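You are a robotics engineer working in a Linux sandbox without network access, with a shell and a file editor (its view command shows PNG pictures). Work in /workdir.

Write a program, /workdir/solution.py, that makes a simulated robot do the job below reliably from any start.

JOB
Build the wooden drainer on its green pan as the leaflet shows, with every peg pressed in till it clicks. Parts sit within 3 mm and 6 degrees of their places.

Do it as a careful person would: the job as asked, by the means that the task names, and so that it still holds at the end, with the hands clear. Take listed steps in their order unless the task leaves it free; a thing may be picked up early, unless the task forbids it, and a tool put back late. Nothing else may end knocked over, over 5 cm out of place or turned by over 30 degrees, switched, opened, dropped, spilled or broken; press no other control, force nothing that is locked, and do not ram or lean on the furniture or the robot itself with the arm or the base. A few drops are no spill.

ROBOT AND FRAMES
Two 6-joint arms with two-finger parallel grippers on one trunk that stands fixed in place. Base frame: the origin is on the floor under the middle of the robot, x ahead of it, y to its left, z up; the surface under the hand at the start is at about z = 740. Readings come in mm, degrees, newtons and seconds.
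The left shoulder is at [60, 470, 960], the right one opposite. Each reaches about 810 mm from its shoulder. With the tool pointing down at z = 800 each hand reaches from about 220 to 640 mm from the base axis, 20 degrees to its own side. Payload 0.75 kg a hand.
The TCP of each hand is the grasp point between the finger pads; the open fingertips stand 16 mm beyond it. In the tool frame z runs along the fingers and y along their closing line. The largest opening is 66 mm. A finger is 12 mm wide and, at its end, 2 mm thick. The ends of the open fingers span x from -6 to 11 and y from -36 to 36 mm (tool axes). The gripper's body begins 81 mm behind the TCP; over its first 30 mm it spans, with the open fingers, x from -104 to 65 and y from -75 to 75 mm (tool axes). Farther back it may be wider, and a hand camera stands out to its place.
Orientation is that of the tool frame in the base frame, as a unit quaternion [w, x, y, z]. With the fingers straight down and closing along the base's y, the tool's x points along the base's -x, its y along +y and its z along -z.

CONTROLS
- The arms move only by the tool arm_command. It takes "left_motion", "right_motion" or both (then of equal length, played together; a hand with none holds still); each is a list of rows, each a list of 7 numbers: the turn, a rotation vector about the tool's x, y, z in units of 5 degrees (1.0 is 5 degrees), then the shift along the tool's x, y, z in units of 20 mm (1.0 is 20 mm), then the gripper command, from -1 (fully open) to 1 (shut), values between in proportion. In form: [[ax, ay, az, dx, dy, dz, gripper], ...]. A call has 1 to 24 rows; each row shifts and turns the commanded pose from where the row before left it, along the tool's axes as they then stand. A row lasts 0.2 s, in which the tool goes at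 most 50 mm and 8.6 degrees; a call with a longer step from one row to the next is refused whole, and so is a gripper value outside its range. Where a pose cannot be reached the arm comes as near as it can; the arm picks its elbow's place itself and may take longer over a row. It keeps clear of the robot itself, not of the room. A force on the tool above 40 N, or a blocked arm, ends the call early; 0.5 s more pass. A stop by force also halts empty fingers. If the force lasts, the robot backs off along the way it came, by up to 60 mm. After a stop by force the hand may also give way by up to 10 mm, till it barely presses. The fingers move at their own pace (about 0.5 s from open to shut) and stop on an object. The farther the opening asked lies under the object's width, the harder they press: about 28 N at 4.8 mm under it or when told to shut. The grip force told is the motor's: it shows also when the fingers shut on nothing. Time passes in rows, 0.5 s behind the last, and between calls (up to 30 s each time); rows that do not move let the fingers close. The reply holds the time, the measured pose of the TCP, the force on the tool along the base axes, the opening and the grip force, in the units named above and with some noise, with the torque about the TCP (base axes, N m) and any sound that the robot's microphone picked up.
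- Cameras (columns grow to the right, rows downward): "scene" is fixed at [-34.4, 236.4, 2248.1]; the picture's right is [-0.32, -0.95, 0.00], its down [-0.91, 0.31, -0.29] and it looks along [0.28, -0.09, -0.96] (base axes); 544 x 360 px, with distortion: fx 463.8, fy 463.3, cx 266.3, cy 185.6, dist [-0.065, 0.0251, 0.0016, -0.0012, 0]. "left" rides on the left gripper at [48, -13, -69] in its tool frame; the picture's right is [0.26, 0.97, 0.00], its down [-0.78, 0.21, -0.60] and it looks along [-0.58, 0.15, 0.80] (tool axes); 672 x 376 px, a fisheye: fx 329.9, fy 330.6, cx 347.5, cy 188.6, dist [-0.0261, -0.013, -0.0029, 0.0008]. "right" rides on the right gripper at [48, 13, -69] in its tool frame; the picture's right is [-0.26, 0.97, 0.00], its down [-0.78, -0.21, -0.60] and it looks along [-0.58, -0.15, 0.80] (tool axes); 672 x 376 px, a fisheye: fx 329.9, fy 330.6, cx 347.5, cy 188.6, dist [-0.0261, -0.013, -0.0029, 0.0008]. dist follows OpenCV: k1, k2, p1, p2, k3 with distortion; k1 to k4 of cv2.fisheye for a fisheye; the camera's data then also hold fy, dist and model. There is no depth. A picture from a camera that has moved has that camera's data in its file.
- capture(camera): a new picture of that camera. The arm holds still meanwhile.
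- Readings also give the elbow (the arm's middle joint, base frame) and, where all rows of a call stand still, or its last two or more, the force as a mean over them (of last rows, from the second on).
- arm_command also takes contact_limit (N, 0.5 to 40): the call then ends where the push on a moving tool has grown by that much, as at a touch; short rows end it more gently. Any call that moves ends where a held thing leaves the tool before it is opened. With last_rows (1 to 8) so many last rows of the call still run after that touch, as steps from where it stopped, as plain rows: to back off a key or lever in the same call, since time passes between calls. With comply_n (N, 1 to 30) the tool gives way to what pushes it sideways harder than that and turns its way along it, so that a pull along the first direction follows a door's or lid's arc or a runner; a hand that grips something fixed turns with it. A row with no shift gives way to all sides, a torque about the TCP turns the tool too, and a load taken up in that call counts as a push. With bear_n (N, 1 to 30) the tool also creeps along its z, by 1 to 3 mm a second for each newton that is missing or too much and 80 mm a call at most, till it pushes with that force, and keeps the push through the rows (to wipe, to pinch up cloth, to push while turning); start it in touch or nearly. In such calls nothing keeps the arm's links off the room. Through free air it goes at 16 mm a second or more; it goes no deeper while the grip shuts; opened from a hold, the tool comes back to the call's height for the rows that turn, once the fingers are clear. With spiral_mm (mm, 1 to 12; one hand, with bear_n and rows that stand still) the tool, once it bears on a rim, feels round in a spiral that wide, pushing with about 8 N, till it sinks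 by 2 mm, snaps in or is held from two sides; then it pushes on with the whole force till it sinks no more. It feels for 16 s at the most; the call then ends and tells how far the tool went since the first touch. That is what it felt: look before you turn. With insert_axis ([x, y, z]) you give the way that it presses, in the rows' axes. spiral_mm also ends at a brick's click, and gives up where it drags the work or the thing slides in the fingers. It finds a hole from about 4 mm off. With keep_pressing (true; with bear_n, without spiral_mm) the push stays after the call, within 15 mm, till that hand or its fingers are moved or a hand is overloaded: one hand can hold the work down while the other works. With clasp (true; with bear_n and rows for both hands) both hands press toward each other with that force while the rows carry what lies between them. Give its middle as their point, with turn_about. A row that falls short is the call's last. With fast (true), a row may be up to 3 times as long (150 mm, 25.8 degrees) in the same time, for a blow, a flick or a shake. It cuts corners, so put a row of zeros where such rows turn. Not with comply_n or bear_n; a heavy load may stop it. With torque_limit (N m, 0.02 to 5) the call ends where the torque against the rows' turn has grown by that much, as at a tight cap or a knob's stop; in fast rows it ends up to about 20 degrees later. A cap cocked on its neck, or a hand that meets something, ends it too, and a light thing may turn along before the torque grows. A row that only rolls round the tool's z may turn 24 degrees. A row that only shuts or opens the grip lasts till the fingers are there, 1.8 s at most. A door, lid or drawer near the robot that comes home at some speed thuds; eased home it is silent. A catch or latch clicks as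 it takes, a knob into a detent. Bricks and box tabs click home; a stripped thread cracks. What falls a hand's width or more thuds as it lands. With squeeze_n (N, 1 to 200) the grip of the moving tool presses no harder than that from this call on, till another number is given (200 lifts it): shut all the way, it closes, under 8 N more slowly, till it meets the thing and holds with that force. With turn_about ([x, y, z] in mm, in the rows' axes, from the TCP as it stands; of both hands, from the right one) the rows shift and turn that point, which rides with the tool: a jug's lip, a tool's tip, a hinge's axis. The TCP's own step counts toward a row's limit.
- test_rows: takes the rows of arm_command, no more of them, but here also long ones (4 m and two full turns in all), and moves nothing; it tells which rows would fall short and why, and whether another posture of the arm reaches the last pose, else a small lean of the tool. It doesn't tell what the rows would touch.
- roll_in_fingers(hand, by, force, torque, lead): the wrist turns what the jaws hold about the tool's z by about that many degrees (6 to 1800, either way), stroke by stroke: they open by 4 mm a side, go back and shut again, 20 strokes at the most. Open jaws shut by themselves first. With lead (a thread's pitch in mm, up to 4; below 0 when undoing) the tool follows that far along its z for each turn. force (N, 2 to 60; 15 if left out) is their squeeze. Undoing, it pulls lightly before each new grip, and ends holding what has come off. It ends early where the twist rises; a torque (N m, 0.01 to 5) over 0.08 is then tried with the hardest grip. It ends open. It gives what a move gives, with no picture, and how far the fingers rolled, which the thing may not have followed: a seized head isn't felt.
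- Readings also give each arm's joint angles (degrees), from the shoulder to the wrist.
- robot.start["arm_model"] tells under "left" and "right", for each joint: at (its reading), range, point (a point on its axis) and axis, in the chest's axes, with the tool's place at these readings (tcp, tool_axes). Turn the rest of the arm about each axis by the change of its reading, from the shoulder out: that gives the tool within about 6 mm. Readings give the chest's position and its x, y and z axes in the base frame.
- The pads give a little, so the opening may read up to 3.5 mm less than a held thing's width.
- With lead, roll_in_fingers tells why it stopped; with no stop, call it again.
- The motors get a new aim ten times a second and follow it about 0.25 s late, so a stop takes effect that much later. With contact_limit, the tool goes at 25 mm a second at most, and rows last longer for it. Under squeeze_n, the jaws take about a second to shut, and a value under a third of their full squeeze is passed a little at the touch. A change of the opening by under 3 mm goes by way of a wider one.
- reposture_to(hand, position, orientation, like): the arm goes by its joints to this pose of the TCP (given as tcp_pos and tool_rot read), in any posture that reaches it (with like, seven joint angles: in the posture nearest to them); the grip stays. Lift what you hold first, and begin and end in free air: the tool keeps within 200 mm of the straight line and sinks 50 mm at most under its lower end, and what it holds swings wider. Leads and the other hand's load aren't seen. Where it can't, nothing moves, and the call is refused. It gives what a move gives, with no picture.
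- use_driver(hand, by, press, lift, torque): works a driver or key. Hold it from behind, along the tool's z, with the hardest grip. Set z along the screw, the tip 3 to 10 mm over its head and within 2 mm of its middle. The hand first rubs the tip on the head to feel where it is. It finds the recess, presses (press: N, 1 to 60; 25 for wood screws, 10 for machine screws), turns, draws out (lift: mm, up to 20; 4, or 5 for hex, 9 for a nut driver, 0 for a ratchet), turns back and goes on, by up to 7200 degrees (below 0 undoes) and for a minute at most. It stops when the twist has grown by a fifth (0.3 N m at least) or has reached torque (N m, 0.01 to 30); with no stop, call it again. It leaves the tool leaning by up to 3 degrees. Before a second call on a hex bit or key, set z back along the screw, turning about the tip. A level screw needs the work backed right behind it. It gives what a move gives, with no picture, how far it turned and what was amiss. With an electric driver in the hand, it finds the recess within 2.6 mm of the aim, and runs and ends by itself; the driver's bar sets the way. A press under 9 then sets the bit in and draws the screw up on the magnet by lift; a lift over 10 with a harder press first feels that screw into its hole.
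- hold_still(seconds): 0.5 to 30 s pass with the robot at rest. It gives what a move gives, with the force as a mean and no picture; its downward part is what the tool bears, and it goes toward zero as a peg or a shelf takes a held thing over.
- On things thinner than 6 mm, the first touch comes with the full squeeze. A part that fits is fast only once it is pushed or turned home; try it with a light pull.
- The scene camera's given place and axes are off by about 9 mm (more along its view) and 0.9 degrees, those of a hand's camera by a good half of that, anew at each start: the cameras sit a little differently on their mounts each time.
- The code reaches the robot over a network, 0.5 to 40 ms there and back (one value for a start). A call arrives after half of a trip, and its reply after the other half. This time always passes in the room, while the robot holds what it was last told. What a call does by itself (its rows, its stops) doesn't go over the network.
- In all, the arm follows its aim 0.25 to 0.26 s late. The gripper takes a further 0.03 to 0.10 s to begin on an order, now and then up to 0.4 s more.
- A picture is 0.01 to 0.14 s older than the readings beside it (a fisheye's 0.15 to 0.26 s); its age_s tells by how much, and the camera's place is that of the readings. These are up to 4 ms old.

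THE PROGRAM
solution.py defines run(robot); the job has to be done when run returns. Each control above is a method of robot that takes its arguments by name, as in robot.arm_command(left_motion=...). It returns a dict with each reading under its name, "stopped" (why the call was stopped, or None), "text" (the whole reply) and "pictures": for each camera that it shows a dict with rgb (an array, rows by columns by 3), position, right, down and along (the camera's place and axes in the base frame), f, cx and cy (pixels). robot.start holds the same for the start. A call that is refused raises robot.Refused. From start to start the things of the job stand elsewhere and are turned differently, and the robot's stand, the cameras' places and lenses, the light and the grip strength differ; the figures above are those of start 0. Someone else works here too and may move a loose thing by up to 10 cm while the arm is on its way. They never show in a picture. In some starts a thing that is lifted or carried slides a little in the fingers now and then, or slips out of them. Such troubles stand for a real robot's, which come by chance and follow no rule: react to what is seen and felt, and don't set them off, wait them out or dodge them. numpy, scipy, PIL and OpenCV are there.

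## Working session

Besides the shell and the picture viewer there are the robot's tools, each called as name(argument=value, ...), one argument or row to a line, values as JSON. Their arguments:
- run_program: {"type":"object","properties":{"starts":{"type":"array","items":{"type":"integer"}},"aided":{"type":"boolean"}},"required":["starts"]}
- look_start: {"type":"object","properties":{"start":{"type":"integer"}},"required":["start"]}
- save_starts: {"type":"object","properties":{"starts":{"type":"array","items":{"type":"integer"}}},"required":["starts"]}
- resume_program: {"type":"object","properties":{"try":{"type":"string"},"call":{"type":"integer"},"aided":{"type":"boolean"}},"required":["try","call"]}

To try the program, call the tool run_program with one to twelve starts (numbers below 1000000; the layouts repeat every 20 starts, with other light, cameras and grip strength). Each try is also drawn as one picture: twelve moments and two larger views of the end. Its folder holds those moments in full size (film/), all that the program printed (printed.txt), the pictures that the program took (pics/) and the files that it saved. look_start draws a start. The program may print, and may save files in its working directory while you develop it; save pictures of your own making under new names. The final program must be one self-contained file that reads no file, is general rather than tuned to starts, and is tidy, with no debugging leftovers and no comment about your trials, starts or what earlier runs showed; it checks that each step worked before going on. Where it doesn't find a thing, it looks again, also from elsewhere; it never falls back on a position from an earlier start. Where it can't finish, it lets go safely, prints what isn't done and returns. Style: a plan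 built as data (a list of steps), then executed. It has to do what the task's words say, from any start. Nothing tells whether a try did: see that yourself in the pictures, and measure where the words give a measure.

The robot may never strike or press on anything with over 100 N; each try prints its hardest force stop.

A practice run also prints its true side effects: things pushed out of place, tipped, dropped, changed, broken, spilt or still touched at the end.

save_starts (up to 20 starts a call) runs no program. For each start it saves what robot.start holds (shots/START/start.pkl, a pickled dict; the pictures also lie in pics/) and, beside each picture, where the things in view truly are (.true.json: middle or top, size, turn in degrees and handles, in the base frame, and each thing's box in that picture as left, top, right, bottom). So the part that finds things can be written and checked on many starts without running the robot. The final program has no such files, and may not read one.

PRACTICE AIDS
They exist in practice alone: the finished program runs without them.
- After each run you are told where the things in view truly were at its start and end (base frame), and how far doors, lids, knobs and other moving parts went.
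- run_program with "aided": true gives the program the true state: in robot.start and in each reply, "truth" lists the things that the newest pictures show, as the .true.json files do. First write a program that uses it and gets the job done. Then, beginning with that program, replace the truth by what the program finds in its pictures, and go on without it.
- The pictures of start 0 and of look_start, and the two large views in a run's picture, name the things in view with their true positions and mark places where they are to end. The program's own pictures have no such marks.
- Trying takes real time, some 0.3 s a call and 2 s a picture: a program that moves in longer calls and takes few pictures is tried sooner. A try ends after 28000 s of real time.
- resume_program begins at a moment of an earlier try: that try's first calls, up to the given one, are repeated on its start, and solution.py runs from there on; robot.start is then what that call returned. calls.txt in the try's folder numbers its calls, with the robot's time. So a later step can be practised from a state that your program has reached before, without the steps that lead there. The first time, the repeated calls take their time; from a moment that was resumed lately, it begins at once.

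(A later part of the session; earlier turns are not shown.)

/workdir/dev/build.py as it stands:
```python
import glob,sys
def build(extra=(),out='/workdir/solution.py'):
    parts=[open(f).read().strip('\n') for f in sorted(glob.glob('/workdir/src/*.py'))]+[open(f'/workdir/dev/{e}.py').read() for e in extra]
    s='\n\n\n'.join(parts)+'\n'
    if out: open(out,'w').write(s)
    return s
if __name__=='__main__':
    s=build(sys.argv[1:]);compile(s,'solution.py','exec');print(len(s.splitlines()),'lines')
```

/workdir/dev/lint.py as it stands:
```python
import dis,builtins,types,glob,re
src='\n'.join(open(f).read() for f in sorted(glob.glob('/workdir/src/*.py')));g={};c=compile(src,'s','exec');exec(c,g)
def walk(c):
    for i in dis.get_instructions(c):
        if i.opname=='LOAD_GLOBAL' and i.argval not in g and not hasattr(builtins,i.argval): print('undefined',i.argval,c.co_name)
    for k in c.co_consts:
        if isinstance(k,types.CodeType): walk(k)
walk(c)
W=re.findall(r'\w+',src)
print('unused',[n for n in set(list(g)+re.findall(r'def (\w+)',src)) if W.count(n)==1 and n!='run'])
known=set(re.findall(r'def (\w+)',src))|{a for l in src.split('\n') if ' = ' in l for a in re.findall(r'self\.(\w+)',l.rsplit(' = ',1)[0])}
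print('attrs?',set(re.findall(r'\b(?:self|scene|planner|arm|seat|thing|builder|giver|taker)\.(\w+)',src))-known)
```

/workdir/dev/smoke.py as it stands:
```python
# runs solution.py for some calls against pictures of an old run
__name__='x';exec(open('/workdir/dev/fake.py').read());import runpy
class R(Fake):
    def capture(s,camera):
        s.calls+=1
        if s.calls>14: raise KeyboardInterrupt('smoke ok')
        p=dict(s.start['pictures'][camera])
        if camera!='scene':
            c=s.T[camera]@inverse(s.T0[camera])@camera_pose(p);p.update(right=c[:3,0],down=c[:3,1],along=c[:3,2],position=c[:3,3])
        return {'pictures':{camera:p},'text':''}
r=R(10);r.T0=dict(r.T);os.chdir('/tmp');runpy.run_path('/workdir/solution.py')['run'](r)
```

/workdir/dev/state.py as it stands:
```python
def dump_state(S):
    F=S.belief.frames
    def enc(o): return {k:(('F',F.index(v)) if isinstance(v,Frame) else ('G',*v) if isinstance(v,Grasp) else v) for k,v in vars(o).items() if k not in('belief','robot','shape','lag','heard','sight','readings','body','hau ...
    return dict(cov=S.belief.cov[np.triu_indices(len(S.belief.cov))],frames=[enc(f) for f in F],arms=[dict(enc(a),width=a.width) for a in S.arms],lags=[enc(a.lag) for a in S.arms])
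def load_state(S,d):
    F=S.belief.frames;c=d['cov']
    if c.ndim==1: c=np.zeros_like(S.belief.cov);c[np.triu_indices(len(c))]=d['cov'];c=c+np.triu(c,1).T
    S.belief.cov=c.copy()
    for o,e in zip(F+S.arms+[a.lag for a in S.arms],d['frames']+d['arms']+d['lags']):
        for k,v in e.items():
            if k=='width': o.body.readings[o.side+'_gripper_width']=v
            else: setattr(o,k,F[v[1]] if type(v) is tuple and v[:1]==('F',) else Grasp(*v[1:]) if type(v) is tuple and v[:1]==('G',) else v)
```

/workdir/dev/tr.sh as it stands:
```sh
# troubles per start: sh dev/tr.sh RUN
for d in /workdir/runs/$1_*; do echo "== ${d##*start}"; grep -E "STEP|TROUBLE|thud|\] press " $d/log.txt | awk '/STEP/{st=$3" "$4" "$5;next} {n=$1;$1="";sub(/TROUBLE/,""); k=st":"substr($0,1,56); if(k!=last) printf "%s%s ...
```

```bash
cd /workdir && cat src/l_plan.py
```

```text
# ---------------------------------------------------------------- the job

Step = namedtuple("Step", "title action arguments", defaults=((),))
ATTEMPTS = 9
EASY_REACH = 590.0


class Builder(Worker):
    """Carries out the steps of the plan, and takes each up again after a trouble."""

    def __init__(self, robot):
        scene = Scene(robot)
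        super().__init__(scene, Planner(scene))
        self.seats, self.pan_place = leaflet_seats(scene.pan), None

    def draw_pan(self):
        """Draws the pan nearer, as far as there is room, till its back rail's place is within easy reach."""
        self.find([self.scene.pan])
        if self.pan_place is None:
            self.pan_place = self.planner.near_wall()[:3, 3]
        pulls = np.arange(0, self.planner.room_to_draw() + 1, 5)
        back = max(apply(self.scene.pan.world(), [(RAILS_X, y, 0) for y in (-RAIL_PITCH, RAIL_PITCH)]), key=lambda point: point[0])
        places = back - np.outer(pulls, self.planner.near_wall()[:3, 0])
        reach = np.min([norm((places - shoulder)[:, :2]) for shoulder in SHOULDERS.values()], 0)
        pull = pulls[reach > EASY_REACH].max(initial=0)
        if pull > 25:
            self.slide_pan(-pull)

    def restore_pan(self):
        self.find([self.scene.pan])
        for _ in range(3):
            way_back = apply(inverse(self.planner.near_wall()), self.pan_place)[0]
            if way_back < 25:
                return
            self.slide_pan(way_back - 5)
        raise Trouble("the pan is not back in its place")

    def choose(self, seat):
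        """Of the loose parts that suit the seat, the one that is easiest to get there or lies in the pan's way."""
        loose = [thing for thing in self.scene.things if thing.shape is seat.shape and all(other.thing is not thing for other in self.seats)]
        if seat.shape.round or len(loose) == 1:
            return loose[0]

        def cost(thing):
            way = self.planner.best_way(thing, seat.pose(), ENTRY[thing.shape] + HOVER)
            return way.cost + norm((thing.world() - self.planner.near_wall())[:3, 3]) / 50 if way else np.inf

        return min(loose, key=cost)

    def fit(self, seat):
        seat.thing = seat.thing or self.choose(seat)
        for _ in range(8):
            if not seat.filled:
                self.advance(seat)
        if not seat.filled:
            raise Trouble(f"the {seat.name} does not sit in its place")

    def advance(self, seat):
        """Takes the next action that brings the seat's thing into it."""
        thing, holder = seat.thing, self.scene.holder(seat.thing)
        for each in (self.scene.pan, self.scene.stand, thing):
            self.find([each])
        if not holder and (seat.clicked or (seat.holds() and not thing.shape.round)):
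            self.check(seat, [])
        elif not holder and seat.holds(ENTRY[thing.shape] - 4) and thing.shape in PRESSED and not thing.maybe_reversed:
            self.press(seat)
        else:
            self.carry(thing, holder, seat)

    def carry(self, thing, holder, seat):
        way = self.planner.best_way(thing, seat.pose(), ENTRY[thing.shape] + HOVER)
        if not way:
            raise Trouble(f"no way is found to take the {thing.name} to its place")
        if not holder:
            self.pick(thing, way.start)
        elif way.meetings:
            self.hand_over(holder, way.meetings[0])
        else:
            self.place(holder, seat, way.place)

    def review(self):
        """Looks over the finished drainer from several sides, till each part has been seen in its seat."""
        unseen, tried = self.seats, []
        for _ in range(5):
            view = self.look_at(self.scene.pan.world()[:3, 3] + 50 * EZ, 280, tried=tried)
            if view and self.scene.track([view], self.scene.pan, slack=6 * NUDGED):
                unseen = [seat for seat in unseen if not (self.scene.track([view], seat.thing, True) and seat.holds())]
            if not unseen:
                return
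        raise Trouble("not seen in place: " + ", ".join(seat.name for seat in unseen))

    def clear_hands(self):
        for arm in self.scene.arms:
            if arm.load:
                self.set_down(arm)
        for arm in self.scene.arms:
            self.park(arm)

    def recover(self):
        """Notes what has slipped out, leaves a peg in its hole and draws the hands back.

        A load that keeps giving trouble is put down, to be taken up afresh.
        """
        for arm in self.scene.arms:
            if arm.slipped():
                thing, arm.load = arm.load, None
                thing.put(None, thing.world(), ANYHOW)
                self.scene.lose(thing)
        for arm, seat in itertools.product(self.scene.arms, self.seats):
            if arm.load and arm.load is seat.thing and seat.shape.round and seat.holds(HOLE_DEPTH - 5):
                self.listen(seat)
                self.release(arm, seat.parent.thing)
        for arm in sorted(self.scene.arms, key=lambda arm: arm.load is not None):
            arm.rest(None if arm.load else min(OPEN, max(arm.opening, arm.width + 10 * (arm.opening < arm.width + 1))))
            path = self.planner.way_out(arm)
            if path is not None:
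                arm.follow(path, 0.25, NO_FORCE)
            if arm.load and self.planner.setbacks == ATTEMPTS - 3:
                self.set_down(arm)

    def carry_out(self, step):
        """Tells whether the step got done."""
        for self.planner.setbacks in range(ATTEMPTS):
            try:
                if self.planner.setbacks:
                    self.recover()
                step.action(*step.arguments)
                return True
            except (Trouble, self.scene.body.robot.Refused, np.linalg.LinAlgError) as trouble:
                print(f"{step.title}: {trouble}")
        return False


def leaflet_seats(pan):
    """The seats of all parts, in the leaflet's order."""
    base = Seat("pan", PAN)
    base.thing = pan
    bearers = [Seat(f"bearer {k}", BEARER, base, pose(rz(90), (x, 0, PAN_FLOOR + BEARER.half[2]))) for k, x in enumerate(BEARERS_X, 1)]
    glass, middle, front = (Seat(name, shape, base, at(RAILS_X, y, RAILS_Z), bearers) for name, shape, y in (
        ("glass rail", GLASS_RAIL, RAIL_PITCH), ("middle rail", PLATE_RAIL, 0), ("front rail", PLATE_RAIL, -RAIL_PITCH)))
    pegs = [Seat(f"peg {k} of the {rail.name}", shape, rail, at(x, 0, rail.shape.half[2] - HOLE_DEPTH + shape.half[2]))
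            for rail, shape in ((glass, TALL_PEG), (middle, SHORT_PEG), (front, SHORT_PEG)) for k, x in enumerate(rail.shape.holes, 1)]
    pot = Seat("pot", POT, base, pose(rz(90), (POT_X, 0, PAN_FLOOR + POT.half[2])))
    return bearers + [middle, glass, front] + pegs + [pot, Seat("divider", DIVIDER, pot, pose(rz(90), (0, 0, DIVIDER_Z)))]


def make_plan(builder):
    scene = builder.scene
    plan = [Step("find the peg stand", builder.locate, (scene.stand, [scene.right])),
            Step("find the pan", builder.find, ([scene.pan],)),
            Step("mark out the table", scene.furnish),
            Step("measure the pan", builder.locate, (scene.pan, scene.arms)),
            Step("find the pot", builder.find, ([scene.pot],)),
            Step("find the bearers and rails", builder.find, (scene.bars,))]
    for seat in builder.seats:
        if seat.shape in (BEARER, PLATE_RAIL, GLASS_RAIL):
            plan.append(Step(f"have the pan within reach for the {seat.name}", builder.draw_pan))
        plan.append(Step(f"fit the {seat.name}", builder.fit, (seat,)))
    return plan + [Step("have the pan in its place", builder.restore_pan), Step("check the drainer", builder.review)]


def run(robot):
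    builder = Builder(robot)
    plan = make_plan(builder)
    while plan and builder.carry_out(plan[0]):
        plan.pop(0)
    closing = [Step("free the hands", builder.recover)] * bool(plan) + [Step("move the hands clear", builder.clear_hands)]
    plan += [step for step in closing if not builder.carry_out(step)]
    print("Not done: " + "; ".join(step.title for step in plan) if plan else "The drainer is built.")
```

```bash
cd /workdir && export OMP_NUM_THREADS=1 OPENBLAS_NUM_THREADS=1 && rm -rf bak/src5 && cp -r src bak/src5 && python dev/build.py debug; python dev/lint.py; python dev/smoke.py 2>&1 | tail -3; grep -c "x_drop\|drop.txt" solution.py; cat dev/debug.py | head -70
```

```text
2321 lines
unused []
attrs? {'arm'}
KeyboardInterrupt: smoke ok

calls 17 sim 36s real 5s cpu 5s
0
# ---- dev only
import pickle,time,os,traceback
np.set_printoptions(suppress=True,precision=2,linewidth=200)
exec(open('/workdir/dev/state.py').read())
class DBG: n=0;pic=0;t=0;scene=None;view=[];fits=[];depth=0;f=None
def log(*a):
    if DBG.f is None: DBG.f=open('log.txt','w');os.makedirs('ov',exist_ok=True)
    builtins.print(f'[{DBG.n}]',*a,file=DBG.f,flush=True)
def flush_view():
    while DBG.view:
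        rec,k=DBG.view.pop();pickle.dump((*rec,dump_state(DBG.scene)),open(f'ov/{k}.pkl','wb'))
class Spy:
    def __init__(s,r): s.r=r;s.start=r.start;s.Refused=r.Refused
    def __getattr__(s,name):
        def f(**k):
            (name=='capture' or flush_view());DBG.n+=1;r=getattr(s.r,name)(**k);DBG.last=r
            if name=='capture' and 'heard' in r['text']: log('  say',r['text'][:300])
            if 'time_s' in r:
                DBG.t=r['time_s']
                extra=[l for l in r['text'].split('\n') if not l.startswith(('left_','right_','chest','time_s','left joints','right joints','stops so far'))]
                if extra: log('  say',' | '.join(extra)[:300])
            return r
        return f
def _wrap(cls,name,fn):
    old=getattr(cls,name)
    if isinstance(vars(cls).get(name),staticmethod): old=(lambda o:lambda s,*a,**k:o(*a,**k))(old)
    setattr(cls,name,lambda *a,**k:fn(old,*a,**k))
def _init(old,s,r): DBG.scene=s;old(s,r)
_wrap(Scene,'__init__',_init)
def _cap(old,s,arm=None):
    v=old(s,arm);DBG.view.append(((dump_state(s),arm and arm.side,dict(v.data,rgb=None)),DBG.n));return v
_wrap(Scene,'capture',_cap)
def _fit(old,m,*a,**k): DBG.fit=old(m,*a,**k);return DBG.fit
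_wrap(Matcher,'fit',_fit)
def _measure(old,s,v,t,al): r=old(s,v,t,al);DBG.fits.append((r,t.local));return r
_wrap(Scene,'measure',_measure)
def _track(old,s,v,t,*a,**k):
    l0,pv=t.local,t.pivot;DBG.fits=[];r=old(s,v,t,*a,**k);sc=lambda f:'/'.join(f'{100*x:.0f}' for x in f[0][0])
    jump=[f for f in DBG.fits[1:] if f[1] is t.local]
    if v: log('   trk',''.join('LRS'[[s.left.eye,s.right.eye,s.overhead].index(x.eye)] for x in v),t.name,r,'sc'+sc(DBG.fits[0]),*(['JUMP',sc(jump[0])] if jump else []),step_of(inverse(l0@pv)@t.local@pv).round(1))
    return r
_wrap(Scene,'track',_track)
def _sight(old,s,v,*a):
    for t,f in old(s,v,*a):
        W=v.eye.world()@f.placed;log('   saw',t.name,f'sc{f.score:.2f} sh{f.share:.2f}',W[:3,3].round(),round(heading(W[:3,0])),round(angle_between(W[:3,2],EZ)));yield t,f
_wrap(Scene,'sightings',_sight)
def _follow(old,a,path,pace=1.0,force=None,**k):
    q0=a.joints;c0=a.commanded;r=old(a,path,pace,force,**k);T,G=chain(a.joints)[-1],chain(path[-1])[-1]
    log('   mov',a.side[0],a.tool.world()[:3,3].round(),'err',(T-G)[:3,3].round(1),f'{norm(turn_of(inverse(G)@T)):.1f}deg',*(['q',a.joints.round()] if abs(q0-a.joints).max()>15 else []),*(['F',np.array(force),a.body.readings[a.side+'_contact_force']] if force is not None else []));return r
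_wrap(Arm,'follow',_follow)
MOVES=[]
def _learn(old,l,*a): MOVES.append((l is DBG.scene.right.lag,DBG.n,*[np.array(x) for x in a],l.lead(a[0],a[2])));return old(l,*a)
_wrap(Lag,'learn',_learn)
def _tr(old,s,*a): log('TROUBLE',*a);old(s,*a)
_wrap(Trouble,'__init__',_tr)
def _nm(x):
    if isinstance(x,(list,)) and len(x)<9: return ','.join(map(_nm,x))
    return getattr(x,'name',None) or getattr(x,'side',None) or (f'{x:.1f}' if isinstance(x,(int,float)) else '')
def trace(cls,names):
    for n in names.split():
        if hasattr(cls,n):
            def f(old,s,*a,_n=n,**k):
                log(_n,*map(_nm,a),f't={DBG.t:.0f}');r=old(s,*a,**k)
                if isinstance(r,(bool,np.bool_,np.ndarray,float)): log(_n,'->',r)
                return r
            _wrap(cls,n,f)
trace(Scout,'find study');trace(Worker,'pick seize hand_over place aim sink wiggle press release check spot_for slide_pan set_down push_home');trace(Builder,'recover')
def _gaps(old,s):
    if DBG.gap!=(DBG.n,s): DBG.gap=(DBG.n,s);log('miss ->',s.miss())
    return old(s)
```

run_program(
  starts=[70,79,80,81,83,84,85,86,87,97],
)

```text
start 70: the program ran to its end; ended at 1152 s after 845 calls; force stops 0; side effects: none; picture: runs/023_start70/film.png
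truly, at the start (base frame, mm): green drainer pan middle [403.0, 41.0, 747.0], turned -93.0 degrees; notched bearer middle [475.0, 310.0, 761.0], turned -90.0 degrees; notched bearer middle [458.0, 255.0, 761.0], turned -83.0 degrees; plate rail middle [573.0, 543.0, 752.0], turned -173.0 degrees; plate rail middle [403.0, 363.0, 760.0], turned -1.0 degrees; glass rail middle [404.0, 413.0, 760.0], turned -1.0 degrees; cream cutlery pot middle [327.0, -460.0, 782.0], turned -91.0 degrees; green pot divider middle [475.0, -248.0, 798.0], turned -90.0 degrees; short drainer peg middle [270.0, -218.0, 786.0], turned -90.0 degrees; short drainer peg middle [270.0, -264.0, 786.0], turned -90.0 degrees; short drainer peg middle [270.0, -310.0, 786.0], turned -90.0 degrees; short drainer peg middle [270.0, -356.0, 786.0], turned -90.0 degrees; short drainer peg middle [270.0, -402.0, 786.0], turned -90.0 degrees; short drainer peg middle [318.0, -218.0, 786.0], turned -90.0 degrees; short drainer peg middle [318.0, -264.0, 786.0], turned -90.0 degrees; short drainer peg middle [318.0, -310.0, 786.0], turned -90.0 degrees
truly, at the end (base frame, mm): green drainer pan middle [403.0, 41.0, 747.0], turned -93.0 degrees; notched bearer middle [400.0, -20.0, 758.0], turned -92.0 degrees; notched bearer middle [409.0, 170.0, 758.0], turned -92.0 degrees; plate rail middle [343.0, 78.0, 765.0], turned 88.0 degrees; plate rail middle [405.0, 75.0, 765.0], turned -93.0 degrees; glass rail middle [466.0, 73.0, 765.0], turned -92.0 degrees; cream cutlery pot middle [397.0, -92.0, 787.0], turned -93.0 degrees; green pot divider middle [396.0, -92.0, 799.0], turned -93.0 degrees; short drainer peg middle [408.0, 147.0, 801.0], turned 57.0 degrees; short drainer peg middle [406.0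, 111.0, 801.0], turned 14.0 degrees; short drainer peg middle [404.0, 75.0, 801.0], turned 44.0 degrees; short drainer peg middle [403.0, 39.0, 801.0], turned 90.0 degrees; short drainer peg middle [401.0, 3.0, 801.0], turned 103.0 degrees; short drainer peg middle [346.0, 150.0, 801.0], turned 13.0 degrees; short drainer peg middle [344.0, 113.0, 801.0], turned 0.0 degrees; short drainer peg middle [342.0, 77.0, 801.0], turned -1.0 degrees
The drainer is built.
calls 845 sim 1152s real 1563s cpu 121s

start 79: the program ran to its end; ended at 1460 s after 1046 calls; force stops 0; side effects: none; picture: runs/023_start79/film.png
truly, at the start (base frame, mm): green drainer pan middle [452.0, 115.0, 747.0], turned -95.0 degrees; notched bearer middle [532.0, 419.0, 761.0], turned -84.0 degrees; notched bearer middle [388.0, 342.0, 761.0], turned 100.0 degrees; plate rail middle [557.0, 673.0, 752.0], turned 126.0 degrees; plate rail middle [494.0, 453.0, 760.0], turned 8.0 degrees; glass rail middle [414.0, 501.0, 760.0], turned 7.0 degrees; cream cutlery pot middle [600.0, -307.0, 789.0], turned 42.0 degrees; green pot divider middle [525.0, -148.0, 798.0], turned -90.0 degrees; short drainer peg middle [320.0, -118.0, 786.0], turned -90.0 degrees; short drainer peg middle [320.0, -164.0, 786.0], turned -90.0 degrees; short drainer peg middle [320.0, -210.0, 786.0], turned -90.0 degrees; short drainer peg middle [320.0, -256.0, 786.0], turned -90.0 degrees; short drainer peg middle [320.0, -302.0, 786.0], turned -90.0 degrees; short drainer peg middle [368.0, -118.0, 786.0], turned -90.0 degrees; short drainer peg middle [368.0, -164.0, 786.0], turned -90.0 degrees; short drainer peg middle [368.0, -210.0, 786.0], turned -90.0 degrees
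truly, at the end (base frame, mm): green drainer pan middle [452.0, 115.0, 747.0], turned -95.0 degrees; notched bearer middle [447.0, 55.0, 758.0], turned -95.0 degrees; notched bearer middle [464.0, 244.0, 758.0], turned 85.0 degrees; plate rail middle [394.0, 154.0, 765.0], turned 85.0 degrees; plate rail middle [456.0, 149.0, 765.0], turned -95.0 degrees; glass rail middle [517.0, 144.0, 765.0], turned -95.0 degrees; cream cutlery pot middle [440.0, -17.0, 787.0], turned 85.0 degrees; green pot divider middle [439.0, -18.0, 799.0], turned -95.0 degrees; short drainer peg middle [462.0, 221.0, 801.0], turned -66.0 degrees; short drainer peg middle [459.0, 185.0, 801.0], turned -95.0 degrees; short drainer peg middle [456.0, 149.0, 801.0], turned 10.0 degrees; short drainer peg middle [453.0, 113.0, 801.0], turned -10.0 degrees; short drainer peg middle [449.0, 77.0, 801.0], turned 25.0 degrees; short drainer peg middle [400.0, 226.0, 801.0], turned -96.0 degrees; short drainer peg middle [397.0, 190.0, 801.0], turned 41.0 degrees; short drainer peg middle [394.0, 154.0, 801.0], turned 146.0 degrees
The drainer is built.
calls 1046 sim 1460s real 1946s cpu 139s

start 80: the program ran to its end; ended at 1700 s after 1290 calls; force stops 0; side effects: none; picture: runs/023_start80/film.png
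truly, at the start (base frame, mm): green drainer pan middle [444.0, 112.0, 747.0], turned -95.0 degrees; notched bearer middle [476.0, 428.0, 761.0], turned -94.0 degrees; notched bearer middle [408.0, 361.0, 761.0], turned -93.0 degrees; plate rail middle [398.0, 640.0, 757.0], turned -141.0 degrees; plate rail middle [296.0, 154.0, 752.0], turned -90.0 degrees; glass rail middle [416.0, 510.0, 760.0], turned -3.0 degrees; cream cutlery pot middle [558.0, -278.0, 790.0], turned -12.0 degrees; green pot divider middle [525.0, -148.0, 798.0], turned -90.0 degrees; short drainer peg middle [320.0, -118.0, 786.0], turned -90.0 degrees; short drainer peg middle [320.0, -164.0, 786.0], turned -90.0 degrees; short drainer peg middle [320.0, -210.0, 786.0], turned -90.0 degrees; short drainer peg middle [320.0, -256.0, 786.0], turned -90.0 degrees; short drainer peg middle [320.0, -302.0, 786.0], turned -90.0 degrees; short drainer peg middle [368.0, -118.0, 786.0], turned -90.0 degrees; short drainer peg middle [368.0, -164.0, 786.0], turned -90.0 degrees; short drainer peg middle [368.0, -210.0, 786.0], turned -90.0 degrees
truly, at the end (base frame, mm): green drainer pan middle [444.0, 112.0, 747.0], turned -95.0 degrees; notched bearer middle [439.0, 52.0, 758.0], turned -95.0 degrees; notched bearer middle [455.0, 241.0, 758.0], turned -95.0 degrees; plate rail middle [385.0, 152.0, 765.0], turned 85.0 degrees; plate rail middle [447.0, 146.0, 765.0], turned -95.0 degrees; glass rail middle [509.0, 142.0, 765.0], turned -95.0 degrees; cream cutlery pot middle [432.0, -19.0, 787.0], turned -96.0 degrees; green pot divider middle [432.0, -20.0, 799.0], turned -96.0 degrees; short drainer peg middle [453.0, 218.0, 801.0], turned -66.0 degrees; short drainer peg middle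 [450.0, 182.0, 801.0], turned 41.0 degrees; short drainer peg middle [447.0, 147.0, 801.0], turned -62.0 degrees; short drainer peg middle [444.0, 111.0, 801.0], turned -36.0 degrees; short drainer peg middle [441.0, 75.0, 801.0], turned -157.0 degrees; short drainer peg middle [392.0, 224.0, 801.0], turned -95.0 degrees; short drainer peg middle [389.0, 188.0, 801.0], turned 16.0 degrees; short drainer peg middle [385.0, 152.0, 801.0], turned 10.0 degrees
The drainer is built.
calls 1290 sim 1700s real 2312s cpu 177s

start 81: the program ran to its end; ended at 1229 s after 909 calls; force stops 0; side effects: none; picture: runs/023_start81/film.png
truly, at the start (base frame, mm): green drainer pan middle [470.0, 18.0, 747.0], turned -87.0 degrees; notched bearer middle [301.0, 206.0, 760.0], turned -14.0 degrees; notched bearer middle [500.0, 237.0, 761.0], turned 91.0 degrees; plate rail middle [491.0, 492.0, 750.0], turned -10.0 degrees; plate rail middle [448.0, 340.0, 760.0], turned -2.0 degrees; glass rail middle [450.0, 390.0, 760.0], turned -2.0 degrees; cream cutlery pot middle [566.0, -409.0, 790.0], turned 144.0 degrees; green pot divider middle [525.0, -248.0, 798.0], turned -90.0 degrees; short drainer peg middle [320.0, -218.0, 786.0], turned -90.0 degrees; short drainer peg middle [320.0, -264.0, 786.0], turned -90.0 degrees; short drainer peg middle [320.0, -310.0, 786.0], turned -90.0 degrees; short drainer peg middle [320.0, -356.0, 786.0], turned -90.0 degrees; short drainer peg middle [320.0, -402.0, 786.0], turned -90.0 degrees; short drainer peg middle [368.0, -218.0, 786.0], turned -90.0 degrees; short drainer peg middle [368.0, -264.0, 786.0], turned -90.0 degrees; short drainer peg middle [368.0, -310.0, 786.0], turned -90.0 degrees
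truly, at the end (base frame, mm): green drainer pan middle [453.0, 13.0, 747.0], turned -87.0 degrees; notched bearer middle [448.0, 143.0, 758.0], turned 93.0 degrees; notched bearer middle [456.0, -46.0, 758.0], turned -87.0 degrees; plate rail middle [390.0, 46.0, 765.0], turned 93.0 degrees; plate rail middle [452.0, 48.0, 765.0], turned -87.0 degrees; glass rail middle [514.0, 51.0, 765.0], turned -87.0 degrees; cream cutlery pot middle [458.0, -118.0, 787.0], turned 92.0 degrees; green pot divider middle [458.0, -118.0, 799.0], turned -88.0 degrees; short drainer peg middle [448.0, 120.0, 801.0], turned 19.0 degrees; short drainer peg middle [450.0, 84.0, 801.0], turned 20.0 degrees; short drainer peg middle [452.0, 48.0, 801.0], turned 4.0 degrees; short drainer peg middle [453.0, 12.0, 801.0], turned 17.0 degrees; short drainer peg middle [455.0, -24.0, 801.0], turned -133.0 degrees; short drainer peg middle [387.0, 118.0, 801.0], turned -40.0 degrees; short drainer peg middle [389.0, 82.0, 801.0], turned -60.0 degrees; short drainer peg middle [390.0, 46.0, 801.0], turned -74.0 degrees
The drainer is built.
calls 909 sim 1229s real 1629s cpu 116s

start 83: the program ran to its end; ended at 1454 s after 1109 calls; force stops 0; side effects: none; picture: runs/023_start83/film.png
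truly, at the start (base frame, mm): green drainer pan middle [460.0, 70.0, 747.0], turned -90.0 degrees; notched bearer middle [511.0, 309.0, 761.0], turned -62.0 degrees; notched bearer middle [488.0, 697.0, 753.0], turned 130.0 degrees; plate rail middle [440.0, 500.0, 760.0], turned 0.0 degrees; plate rail middle [440.0, 400.0, 760.0], turned 0.0 degrees; glass rail middle [440.0, 450.0, 760.0], turned 0.0 degrees; cream cutlery pot middle [488.0, -440.0, 782.0], turned 120.0 degrees; green pot divider middle [525.0, -198.0, 798.0], turned -90.0 degrees; short drainer peg middle [320.0, -168.0, 786.0], turned -90.0 degrees; short drainer peg middle [320.0, -214.0, 786.0], turned -90.0 degrees; short drainer peg middle [320.0, -260.0, 786.0], turned -90.0 degrees; short drainer peg middle [320.0, -306.0, 786.0], turned -90.0 degrees; short drainer peg middle [320.0, -352.0, 786.0], turned -90.0 degrees; short drainer peg middle [368.0, -168.0, 786.0], turned -90.0 degrees; short drainer peg middle [368.0, -214.0, 786.0], turned -90.0 degrees; short drainer peg middle [368.0, -260.0, 786.0], turned -90.0 degrees
truly, at the end (base frame, mm): green drainer pan middle [460.0, 70.0, 747.0], turned -90.0 degrees; notched bearer middle [461.0, 200.0, 758.0], turned -90.0 degrees; notched bearer middle [461.0, 10.0, 758.0], turned 90.0 degrees; plate rail middle [398.0, 105.0, 765.0], turned -90.0 degrees; plate rail middle [461.0, 104.0, 765.0], turned -90.0 degrees; glass rail middle [523.0, 105.0, 765.0], turned -90.0 degrees; cream cutlery pot middle [460.0, -62.0, 787.0], turned 90.0 degrees; green pot divider middle [459.0, -61.0, 799.0], turned -91.0 degrees; short drainer peg middle [461.0, 177.0, 801.0], turned -118.0 degrees; short drainer peg middle [461.0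, 140.0, 801.0], turned -15.0 degrees; short drainer peg middle [460.0, 105.0, 801.0], turned 46.0 degrees; short drainer peg middle [460.0, 68.0, 801.0], turned -152.0 degrees; short drainer peg middle [460.0, 32.0, 801.0], turned -151.0 degrees; short drainer peg middle [398.0, 177.0, 801.0], turned 45.0 degrees; short drainer peg middle [398.0, 141.0, 801.0], turned 3.0 degrees; short drainer peg middle [398.0, 104.0, 801.0], turned -134.0 degrees
The drainer is built.
calls 1109 sim 1454s real 1995s cpu 133s

start 84: the program ran to its end; ended at 1488 s after 1070 calls; force stops 7, the hardest at 40 N; side effects: none; picture: runs/023_start84/film.png
truly, at the start (base frame, mm): green drainer pan middle [574.0, -30.0, 747.0], turned -90.0 degrees; notched bearer middle [598.0, 243.0, 761.0], turned -94.0 degrees; notched bearer middle [424.0, -42.0, 753.0], turned 6.0 degrees; plate rail middle [593.0, 405.0, 760.0], turned -173.0 degrees; plate rail middle [602.0, 292.0, 760.0], turned -4.0 degrees; glass rail middle [606.0, 342.0, 760.0], turned -4.0 degrees; cream cutlery pot middle [692.0, -472.0, 790.0], turned -113.0 degrees; green pot divider middle [675.0, -298.0, 798.0], turned -90.0 degrees; short drainer peg middle [470.0, -268.0, 786.0], turned -90.0 degrees; short drainer peg middle [470.0, -314.0, 786.0], turned -90.0 degrees; short drainer peg middle [470.0, -360.0, 786.0], turned -90.0 degrees; short drainer peg middle [470.0, -406.0, 786.0], turned -90.0 degrees; short drainer peg middle [470.0, -452.0, 786.0], turned -90.0 degrees; short drainer peg middle [518.0, -268.0, 786.0], turned -90.0 degrees; short drainer peg middle [518.0, -314.0, 786.0], turned -90.0 degrees; short drainer peg middle [518.0, -360.0, 786.0], turned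 -90.0 degrees
truly, at the end (base frame, mm): green drainer pan middle [555.0, -21.0, 747.0], turned -89.0 degrees; notched bearer middle [557.0, -81.0, 758.0], turned 91.0 degrees; notched bearer middle [553.0, 109.0, 758.0], turned 91.0 degrees; plate rail middle [493.0, 12.0, 765.0], turned 91.0 degrees; plate rail middle [555.0, 13.0, 765.0], turned -89.0 degrees; glass rail middle [617.0, 14.0, 765.0], turned -89.0 degrees; cream cutlery pot middle [557.0, -153.0, 787.0], turned -89.0 degrees; green pot divider middle [556.0, -152.0, 799.0], turned -89.0 degrees; short drainer peg middle [553.0, 85.0, 801.0], turned -29.0 degrees; short drainer peg middle [554.0, 49.0, 801.0], turned -102.0 degrees; short drainer peg middle [554.0, 13.0, 801.0], turned -58.0 degrees; short drainer peg middle [555.0, -23.0, 801.0], turned -42.0 degrees; short drainer peg middle [556.0, -59.0, 801.0], turned -44.0 degrees; short drainer peg middle [492.0, 84.0, 801.0], turned -60.0 degrees; short drainer peg middle [493.0, 48.0, 801.0], turned -42.0 degrees; short drainer peg middle [493.0, 12.0, 801.0], turned -42.0 degrees
The drainer is built.
calls 1070 sim 1488s real 1935s cpu 133s

start 85: the program ran to its end; ended at 1809 s after 1329 calls; force stops 0; side effects: none; picture: runs/023_start85/film.png
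truly, at the start (base frame, mm): green drainer pan middle [509.0, 118.0, 747.0], turned -83.0 degrees; notched bearer middle [547.0, 407.0, 761.0], turned 87.0 degrees; notched bearer middle [509.0, 361.0, 761.0], turned -86.0 degrees; plate rail middle [495.0, 560.0, 760.0], turned 4.0 degrees; plate rail middle [340.0, 228.0, 752.0], turned -83.0 degrees; glass rail middle [429.0, 461.0, 760.0], turned 12.0 degrees; cream cutlery pot middle [564.0, -329.0, 790.0], turned 28.0 degrees; green pot divider middle [575.0, -148.0, 798.0], turned -90.0 degrees; short drainer peg middle [370.0, -118.0, 786.0], turned -90.0 degrees; short drainer peg middle [370.0, -164.0, 786.0], turned -90.0 degrees; short drainer peg middle [370.0, -210.0, 786.0], turned -90.0 degrees; short drainer peg middle [370.0, -256.0, 786.0], turned -90.0 degrees; short drainer peg middle [370.0, -302.0, 786.0], turned -90.0 degrees; short drainer peg middle [418.0, -118.0, 786.0], turned -90.0 degrees; short drainer peg middle [418.0, -164.0, 786.0], turned -90.0 degrees; short drainer peg middle [418.0, -210.0, 786.0], turned -90.0 degrees
truly, at the end (base frame, mm): green drainer pan middle [505.0, 121.0, 747.0], turned -83.0 degrees; notched bearer middle [512.0, 61.0, 758.0], turned 97.0 degrees; notched bearer middle [490.0, 250.0, 758.0], turned -83.0 degrees; plate rail middle [439.0, 148.0, 765.0], turned -83.0 degrees; plate rail middle [501.0, 156.0, 765.0], turned -84.0 degrees; glass rail middle [563.0, 163.0, 765.0], turned -84.0 degrees; cream cutlery pot middle [521.0, -10.0, 787.0], turned 97.0 degrees; green pot divider middle [521.0, -10.0, 799.0], turned -84.0 degrees; short drainer peg middle [493.0, 228.0, 801.0], turned -55.0 degrees; short drainer peg middle [496.0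, 192.0, 801.0], turned 120.0 degrees; short drainer peg middle [501.0, 156.0, 801.0], turned 128.0 degrees; short drainer peg middle [504.0, 120.0, 801.0], turned 110.0 degrees; short drainer peg middle [509.0, 84.0, 801.0], turned 51.0 degrees; short drainer peg middle [431.0, 220.0, 801.0], turned -39.0 degrees; short drainer peg middle [435.0, 184.0, 801.0], turned 14.0 degrees; short drainer peg middle [439.0, 149.0, 801.0], turned 51.0 degrees
The drainer is built.
calls 1329 sim 1809s real 2306s cpu 167s

start 86: the program ran to its end; ended at 1446 s after 1215 calls; force stops 1, the hardest at 40 N; side effects: none; picture: runs/023_start86/film.png
truly, at the start (base frame, mm): green drainer pan middle [427.0, 72.0, 747.0], turned -98.0 degrees; notched bearer middle [425.0, 359.0, 761.0], turned -91.0 degrees; notched bearer middle [425.0, 309.0, 761.0], turned -91.0 degrees; plate rail middle [552.0, 583.0, 757.0], turned -144.0 degrees; plate rail middle [463.0, 405.0, 760.0], turned 0.0 degrees; glass rail middle [427.0, 459.0, 760.0], turned -1.0 degrees; cream cutlery pot middle [416.0, -482.0, 782.0], turned -149.0 degrees; green pot divider middle [525.0, -198.0, 798.0], turned -90.0 degrees; short drainer peg middle [320.0, -168.0, 786.0], turned -90.0 degrees; short drainer peg middle [320.0, -214.0, 786.0], turned -90.0 degrees; short drainer peg middle [320.0, -260.0, 786.0], turned -90.0 degrees; short drainer peg middle [320.0, -306.0, 786.0], turned -90.0 degrees; short drainer peg middle [320.0, -352.0, 786.0], turned -90.0 degrees; short drainer peg middle [368.0, -168.0, 786.0], turned -90.0 degrees; short drainer peg middle [368.0, -214.0, 786.0], turned -90.0 degrees; short drainer peg middle [368.0, -260.0, 786.0], turned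 -90.0 degrees
truly, at the end (base frame, mm): green drainer pan middle [427.0, 70.0, 747.0], turned -98.0 degrees; notched bearer middle [419.0, 10.0, 758.0], turned -98.0 degrees; notched bearer middle [445.0, 199.0, 758.0], turned -98.0 degrees; plate rail middle [474.0, 593.0, 752.0], turned -1.0 degrees; plate rail middle [432.0, 105.0, 765.0], turned -98.0 degrees; glass rail middle [493.0, 96.0, 765.0], turned -98.0 degrees; cream cutlery pot middle [416.0, -482.0, 782.0], turned -149.0 degrees; green pot divider middle [525.0, -198.0, 798.0], turned -90.0 degrees; short drainer peg middle [320.0, -168.0, 786.0], turned -90.0 degrees; short drainer peg middle [320.0, -214.0, 786.0], turned -90.0 degrees; short drainer peg middle [320.0, -260.0, 786.0], turned -90.0 degrees; short drainer peg middle [320.0, -306.0, 786.0], turned -90.0 degrees; short drainer peg middle [320.0, -352.0, 786.0], turned -90.0 degrees; short drainer peg middle [368.0, -168.0, 786.0], turned -90.0 degrees; short drainer peg middle [368.0, -214.0, 786.0], turned -90.0 degrees; short drainer peg middle [368.0, -260.0, 786.0], turned -90.0 degrees
Not done: fit the front rail; fit the peg 1 of the glass rai
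calls 1215 sim 1446s real 2102s cpu 168s

start 87: the program ran to its end; ended at 1269 s after 947 calls; force stops 0; side effects: none; picture: runs/023_start87/film.png
truly, at the start (base frame, mm): green drainer pan middle [554.0, 15.0, 747.0], turned -89.0 degrees; notched bearer middle [549.0, 289.0, 761.0], turned 96.0 degrees; notched bearer middle [566.0, 235.0, 761.0], turned 97.0 degrees; plate rail middle [531.0, 484.0, 757.0], turned -170.0 degrees; plate rail middle [548.0, 353.0, 760.0], turned 4.0 degrees; glass rail middle [544.0, 403.0, 760.0], turned 4.0 degrees; cream cutlery pot middle [488.0, -508.0, 782.0], turned -127.0 degrees; green pot divider middle [625.0, -248.0, 798.0], turned -90.0 degrees; short drainer peg middle [420.0, -218.0, 786.0], turned -90.0 degrees; short drainer peg middle [420.0, -264.0, 786.0], turned -90.0 degrees; short drainer peg middle [420.0, -310.0, 786.0], turned -90.0 degrees; short drainer peg middle [420.0, -356.0, 786.0], turned -90.0 degrees; short drainer peg middle [420.0, -402.0, 786.0], turned -90.0 degrees; short drainer peg middle [468.0, -218.0, 786.0], turned -90.0 degrees; short drainer peg middle [468.0, -264.0, 786.0], turned -90.0 degrees; short drainer peg middle [468.0, -310.0, 786.0], turned -90.0 degrees
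truly, at the end (base frame, mm): green drainer pan middle [539.0, 7.0, 747.0], turned -90.0 degrees; notched bearer middle [540.0, -53.0, 758.0], turned -90.0 degrees; notched bearer middle [538.0, 137.0, 758.0], turned 90.0 degrees; plate rail middle [477.0, 41.0, 765.0], turned 90.0 degrees; plate rail middle [539.0, 42.0, 765.0], turned -90.0 degrees; glass rail middle [600.0, 43.0, 765.0], turned -90.0 degrees; cream cutlery pot middle [539.0, -125.0, 787.0], turned -90.0 degrees; green pot divider middle [539.0, -125.0, 799.0], turned -90.0 degrees; short drainer peg middle [538.0, 114.0, 801.0], turned 46.0 degrees; short drainer peg middle [538.0, 78.0, 801.0], turned -31.0 degrees; short drainer peg middle [538.0, 42.0, 801.0], turned -75.0 degrees; short drainer peg middle [539.0, 6.0, 801.0], turned -42.0 degrees; short drainer peg middle [539.0, -30.0, 801.0], turned -43.0 degrees; short drainer peg middle [477.0, 113.0, 801.0], turned -62.0 degrees; short drainer peg middle [477.0, 77.0, 801.0], turned -62.0 degrees; short drainer peg middle [477.0, 41.0, 801.0], turned -43.0 degrees
The drainer is built.
calls 947 sim 1269s real 1749s cpu 122s

start 97: the program ran to its end; ended at 1713 s after 1263 calls; force stops 0; side effects: none; picture: runs/023_start97/film.png
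truly, at the start (base frame, mm): green drainer pan middle [570.0, 74.0, 747.0], turned -88.0 degrees; notched bearer middle [547.0, 361.0, 761.0], turned -84.0 degrees; notched bearer middle [580.0, 274.0, 749.0], turned 89.0 degrees; plate rail middle [498.0, 513.0, 760.0], turned -3.0 degrees; plate rail middle [542.0, 411.0, 760.0], turned 6.0 degrees; glass rail middle [537.0, 461.0, 760.0], turned 6.0 degrees; cream cutlery pot middle [642.0, -377.0, 790.0], turned 159.0 degrees; green pot divider middle [625.0, -198.0, 798.0], turned -90.0 degrees; short drainer peg middle [420.0, -168.0, 786.0], turned -90.0 degrees; short drainer peg middle [420.0, -214.0, 786.0], turned -90.0 degrees; short drainer peg middle [420.0, -260.0, 786.0], turned -90.0 degrees; short drainer peg middle [420.0, -306.0, 786.0], turned -90.0 degrees; short drainer peg middle [420.0, -352.0, 786.0], turned -90.0 degrees; short drainer peg middle [468.0, -168.0, 786.0], turned -90.0 degrees; short drainer peg middle [468.0, -214.0, 786.0], turned -90.0 degrees; short drainer peg middle [468.0, -260.0, 786.0], turned -90.0 degrees
truly, at the end (base frame, mm): green drainer pan middle [557.0, 69.0, 747.0], turned -90.0 degrees; notched bearer middle [556.0, 200.0, 758.0], turned -90.0 degrees; notched bearer middle [558.0, 10.0, 758.0], turned -90.0 degrees; plate rail middle [495.0, 104.0, 765.0], turned -90.0 degrees; plate rail middle [557.0, 104.0, 765.0], turned -90.0 degrees; glass rail middle [619.0, 105.0, 765.0], turned -90.0 degrees; cream cutlery pot middle [557.0, -62.0, 787.0], turned 90.0 degrees; green pot divider middle [556.0, -61.0, 799.0], turned -90.0 degrees; short drainer peg middle [556.0, 176.0, 801.0], turned 3.0 degrees; short drainer peg middle [556.0, 140.0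, 801.0], turned -13.0 degrees; short drainer peg middle [557.0, 104.0, 801.0], turned 0.0 degrees; short drainer peg middle [557.0, 68.0, 801.0], turned -103.0 degrees; short drainer peg middle [557.0, 32.0, 801.0], turned -88.0 degrees; short drainer peg middle [495.0, 176.0, 801.0], turned -104.0 degrees; short drainer peg middle [495.0, 140.0, 801.0], turned -13.0 degrees; short drainer peg middle [495.0, 104.0, 801.0], turned -88.0 degrees
The drainer is built.
calls 1263 sim 1712s real 2148s cpu 145s
```

```bash
cd /workdir && sh dev/tr.sh 023 | cut -c1-260
```

```text
== 70
[152] glass  :  the glass rail is not where it was
== 79
== 80
[187] glass  :  the glass rail has slipped out of the left hand
[1203] divider  :  the divider does not go in
== 81
[88] bearer 2 :  the bearer is not where it was
== 83
[1024] pot  :  the pot is not gripped
[1029] pot  :  the pot is not where it was
== 84
[263] glass  :  the left arm was stopped in row 4 (left hand): the for
[269] glass  :  the left arm was stopped in row 7 (left hand): the for
[273] glass  :  the left arm was stopped in row 5 (left hand): the for
[277] glass  :  the left arm was stopped in row 4 (left hand): the for
== 85
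== 86
[385] front  :  the plate rail does not go in++++++++
== 87
[101] bearer 2 :  the bearer has slipped out of the left hand
== 97
[251] middle  :  the plate rail does not go in
```

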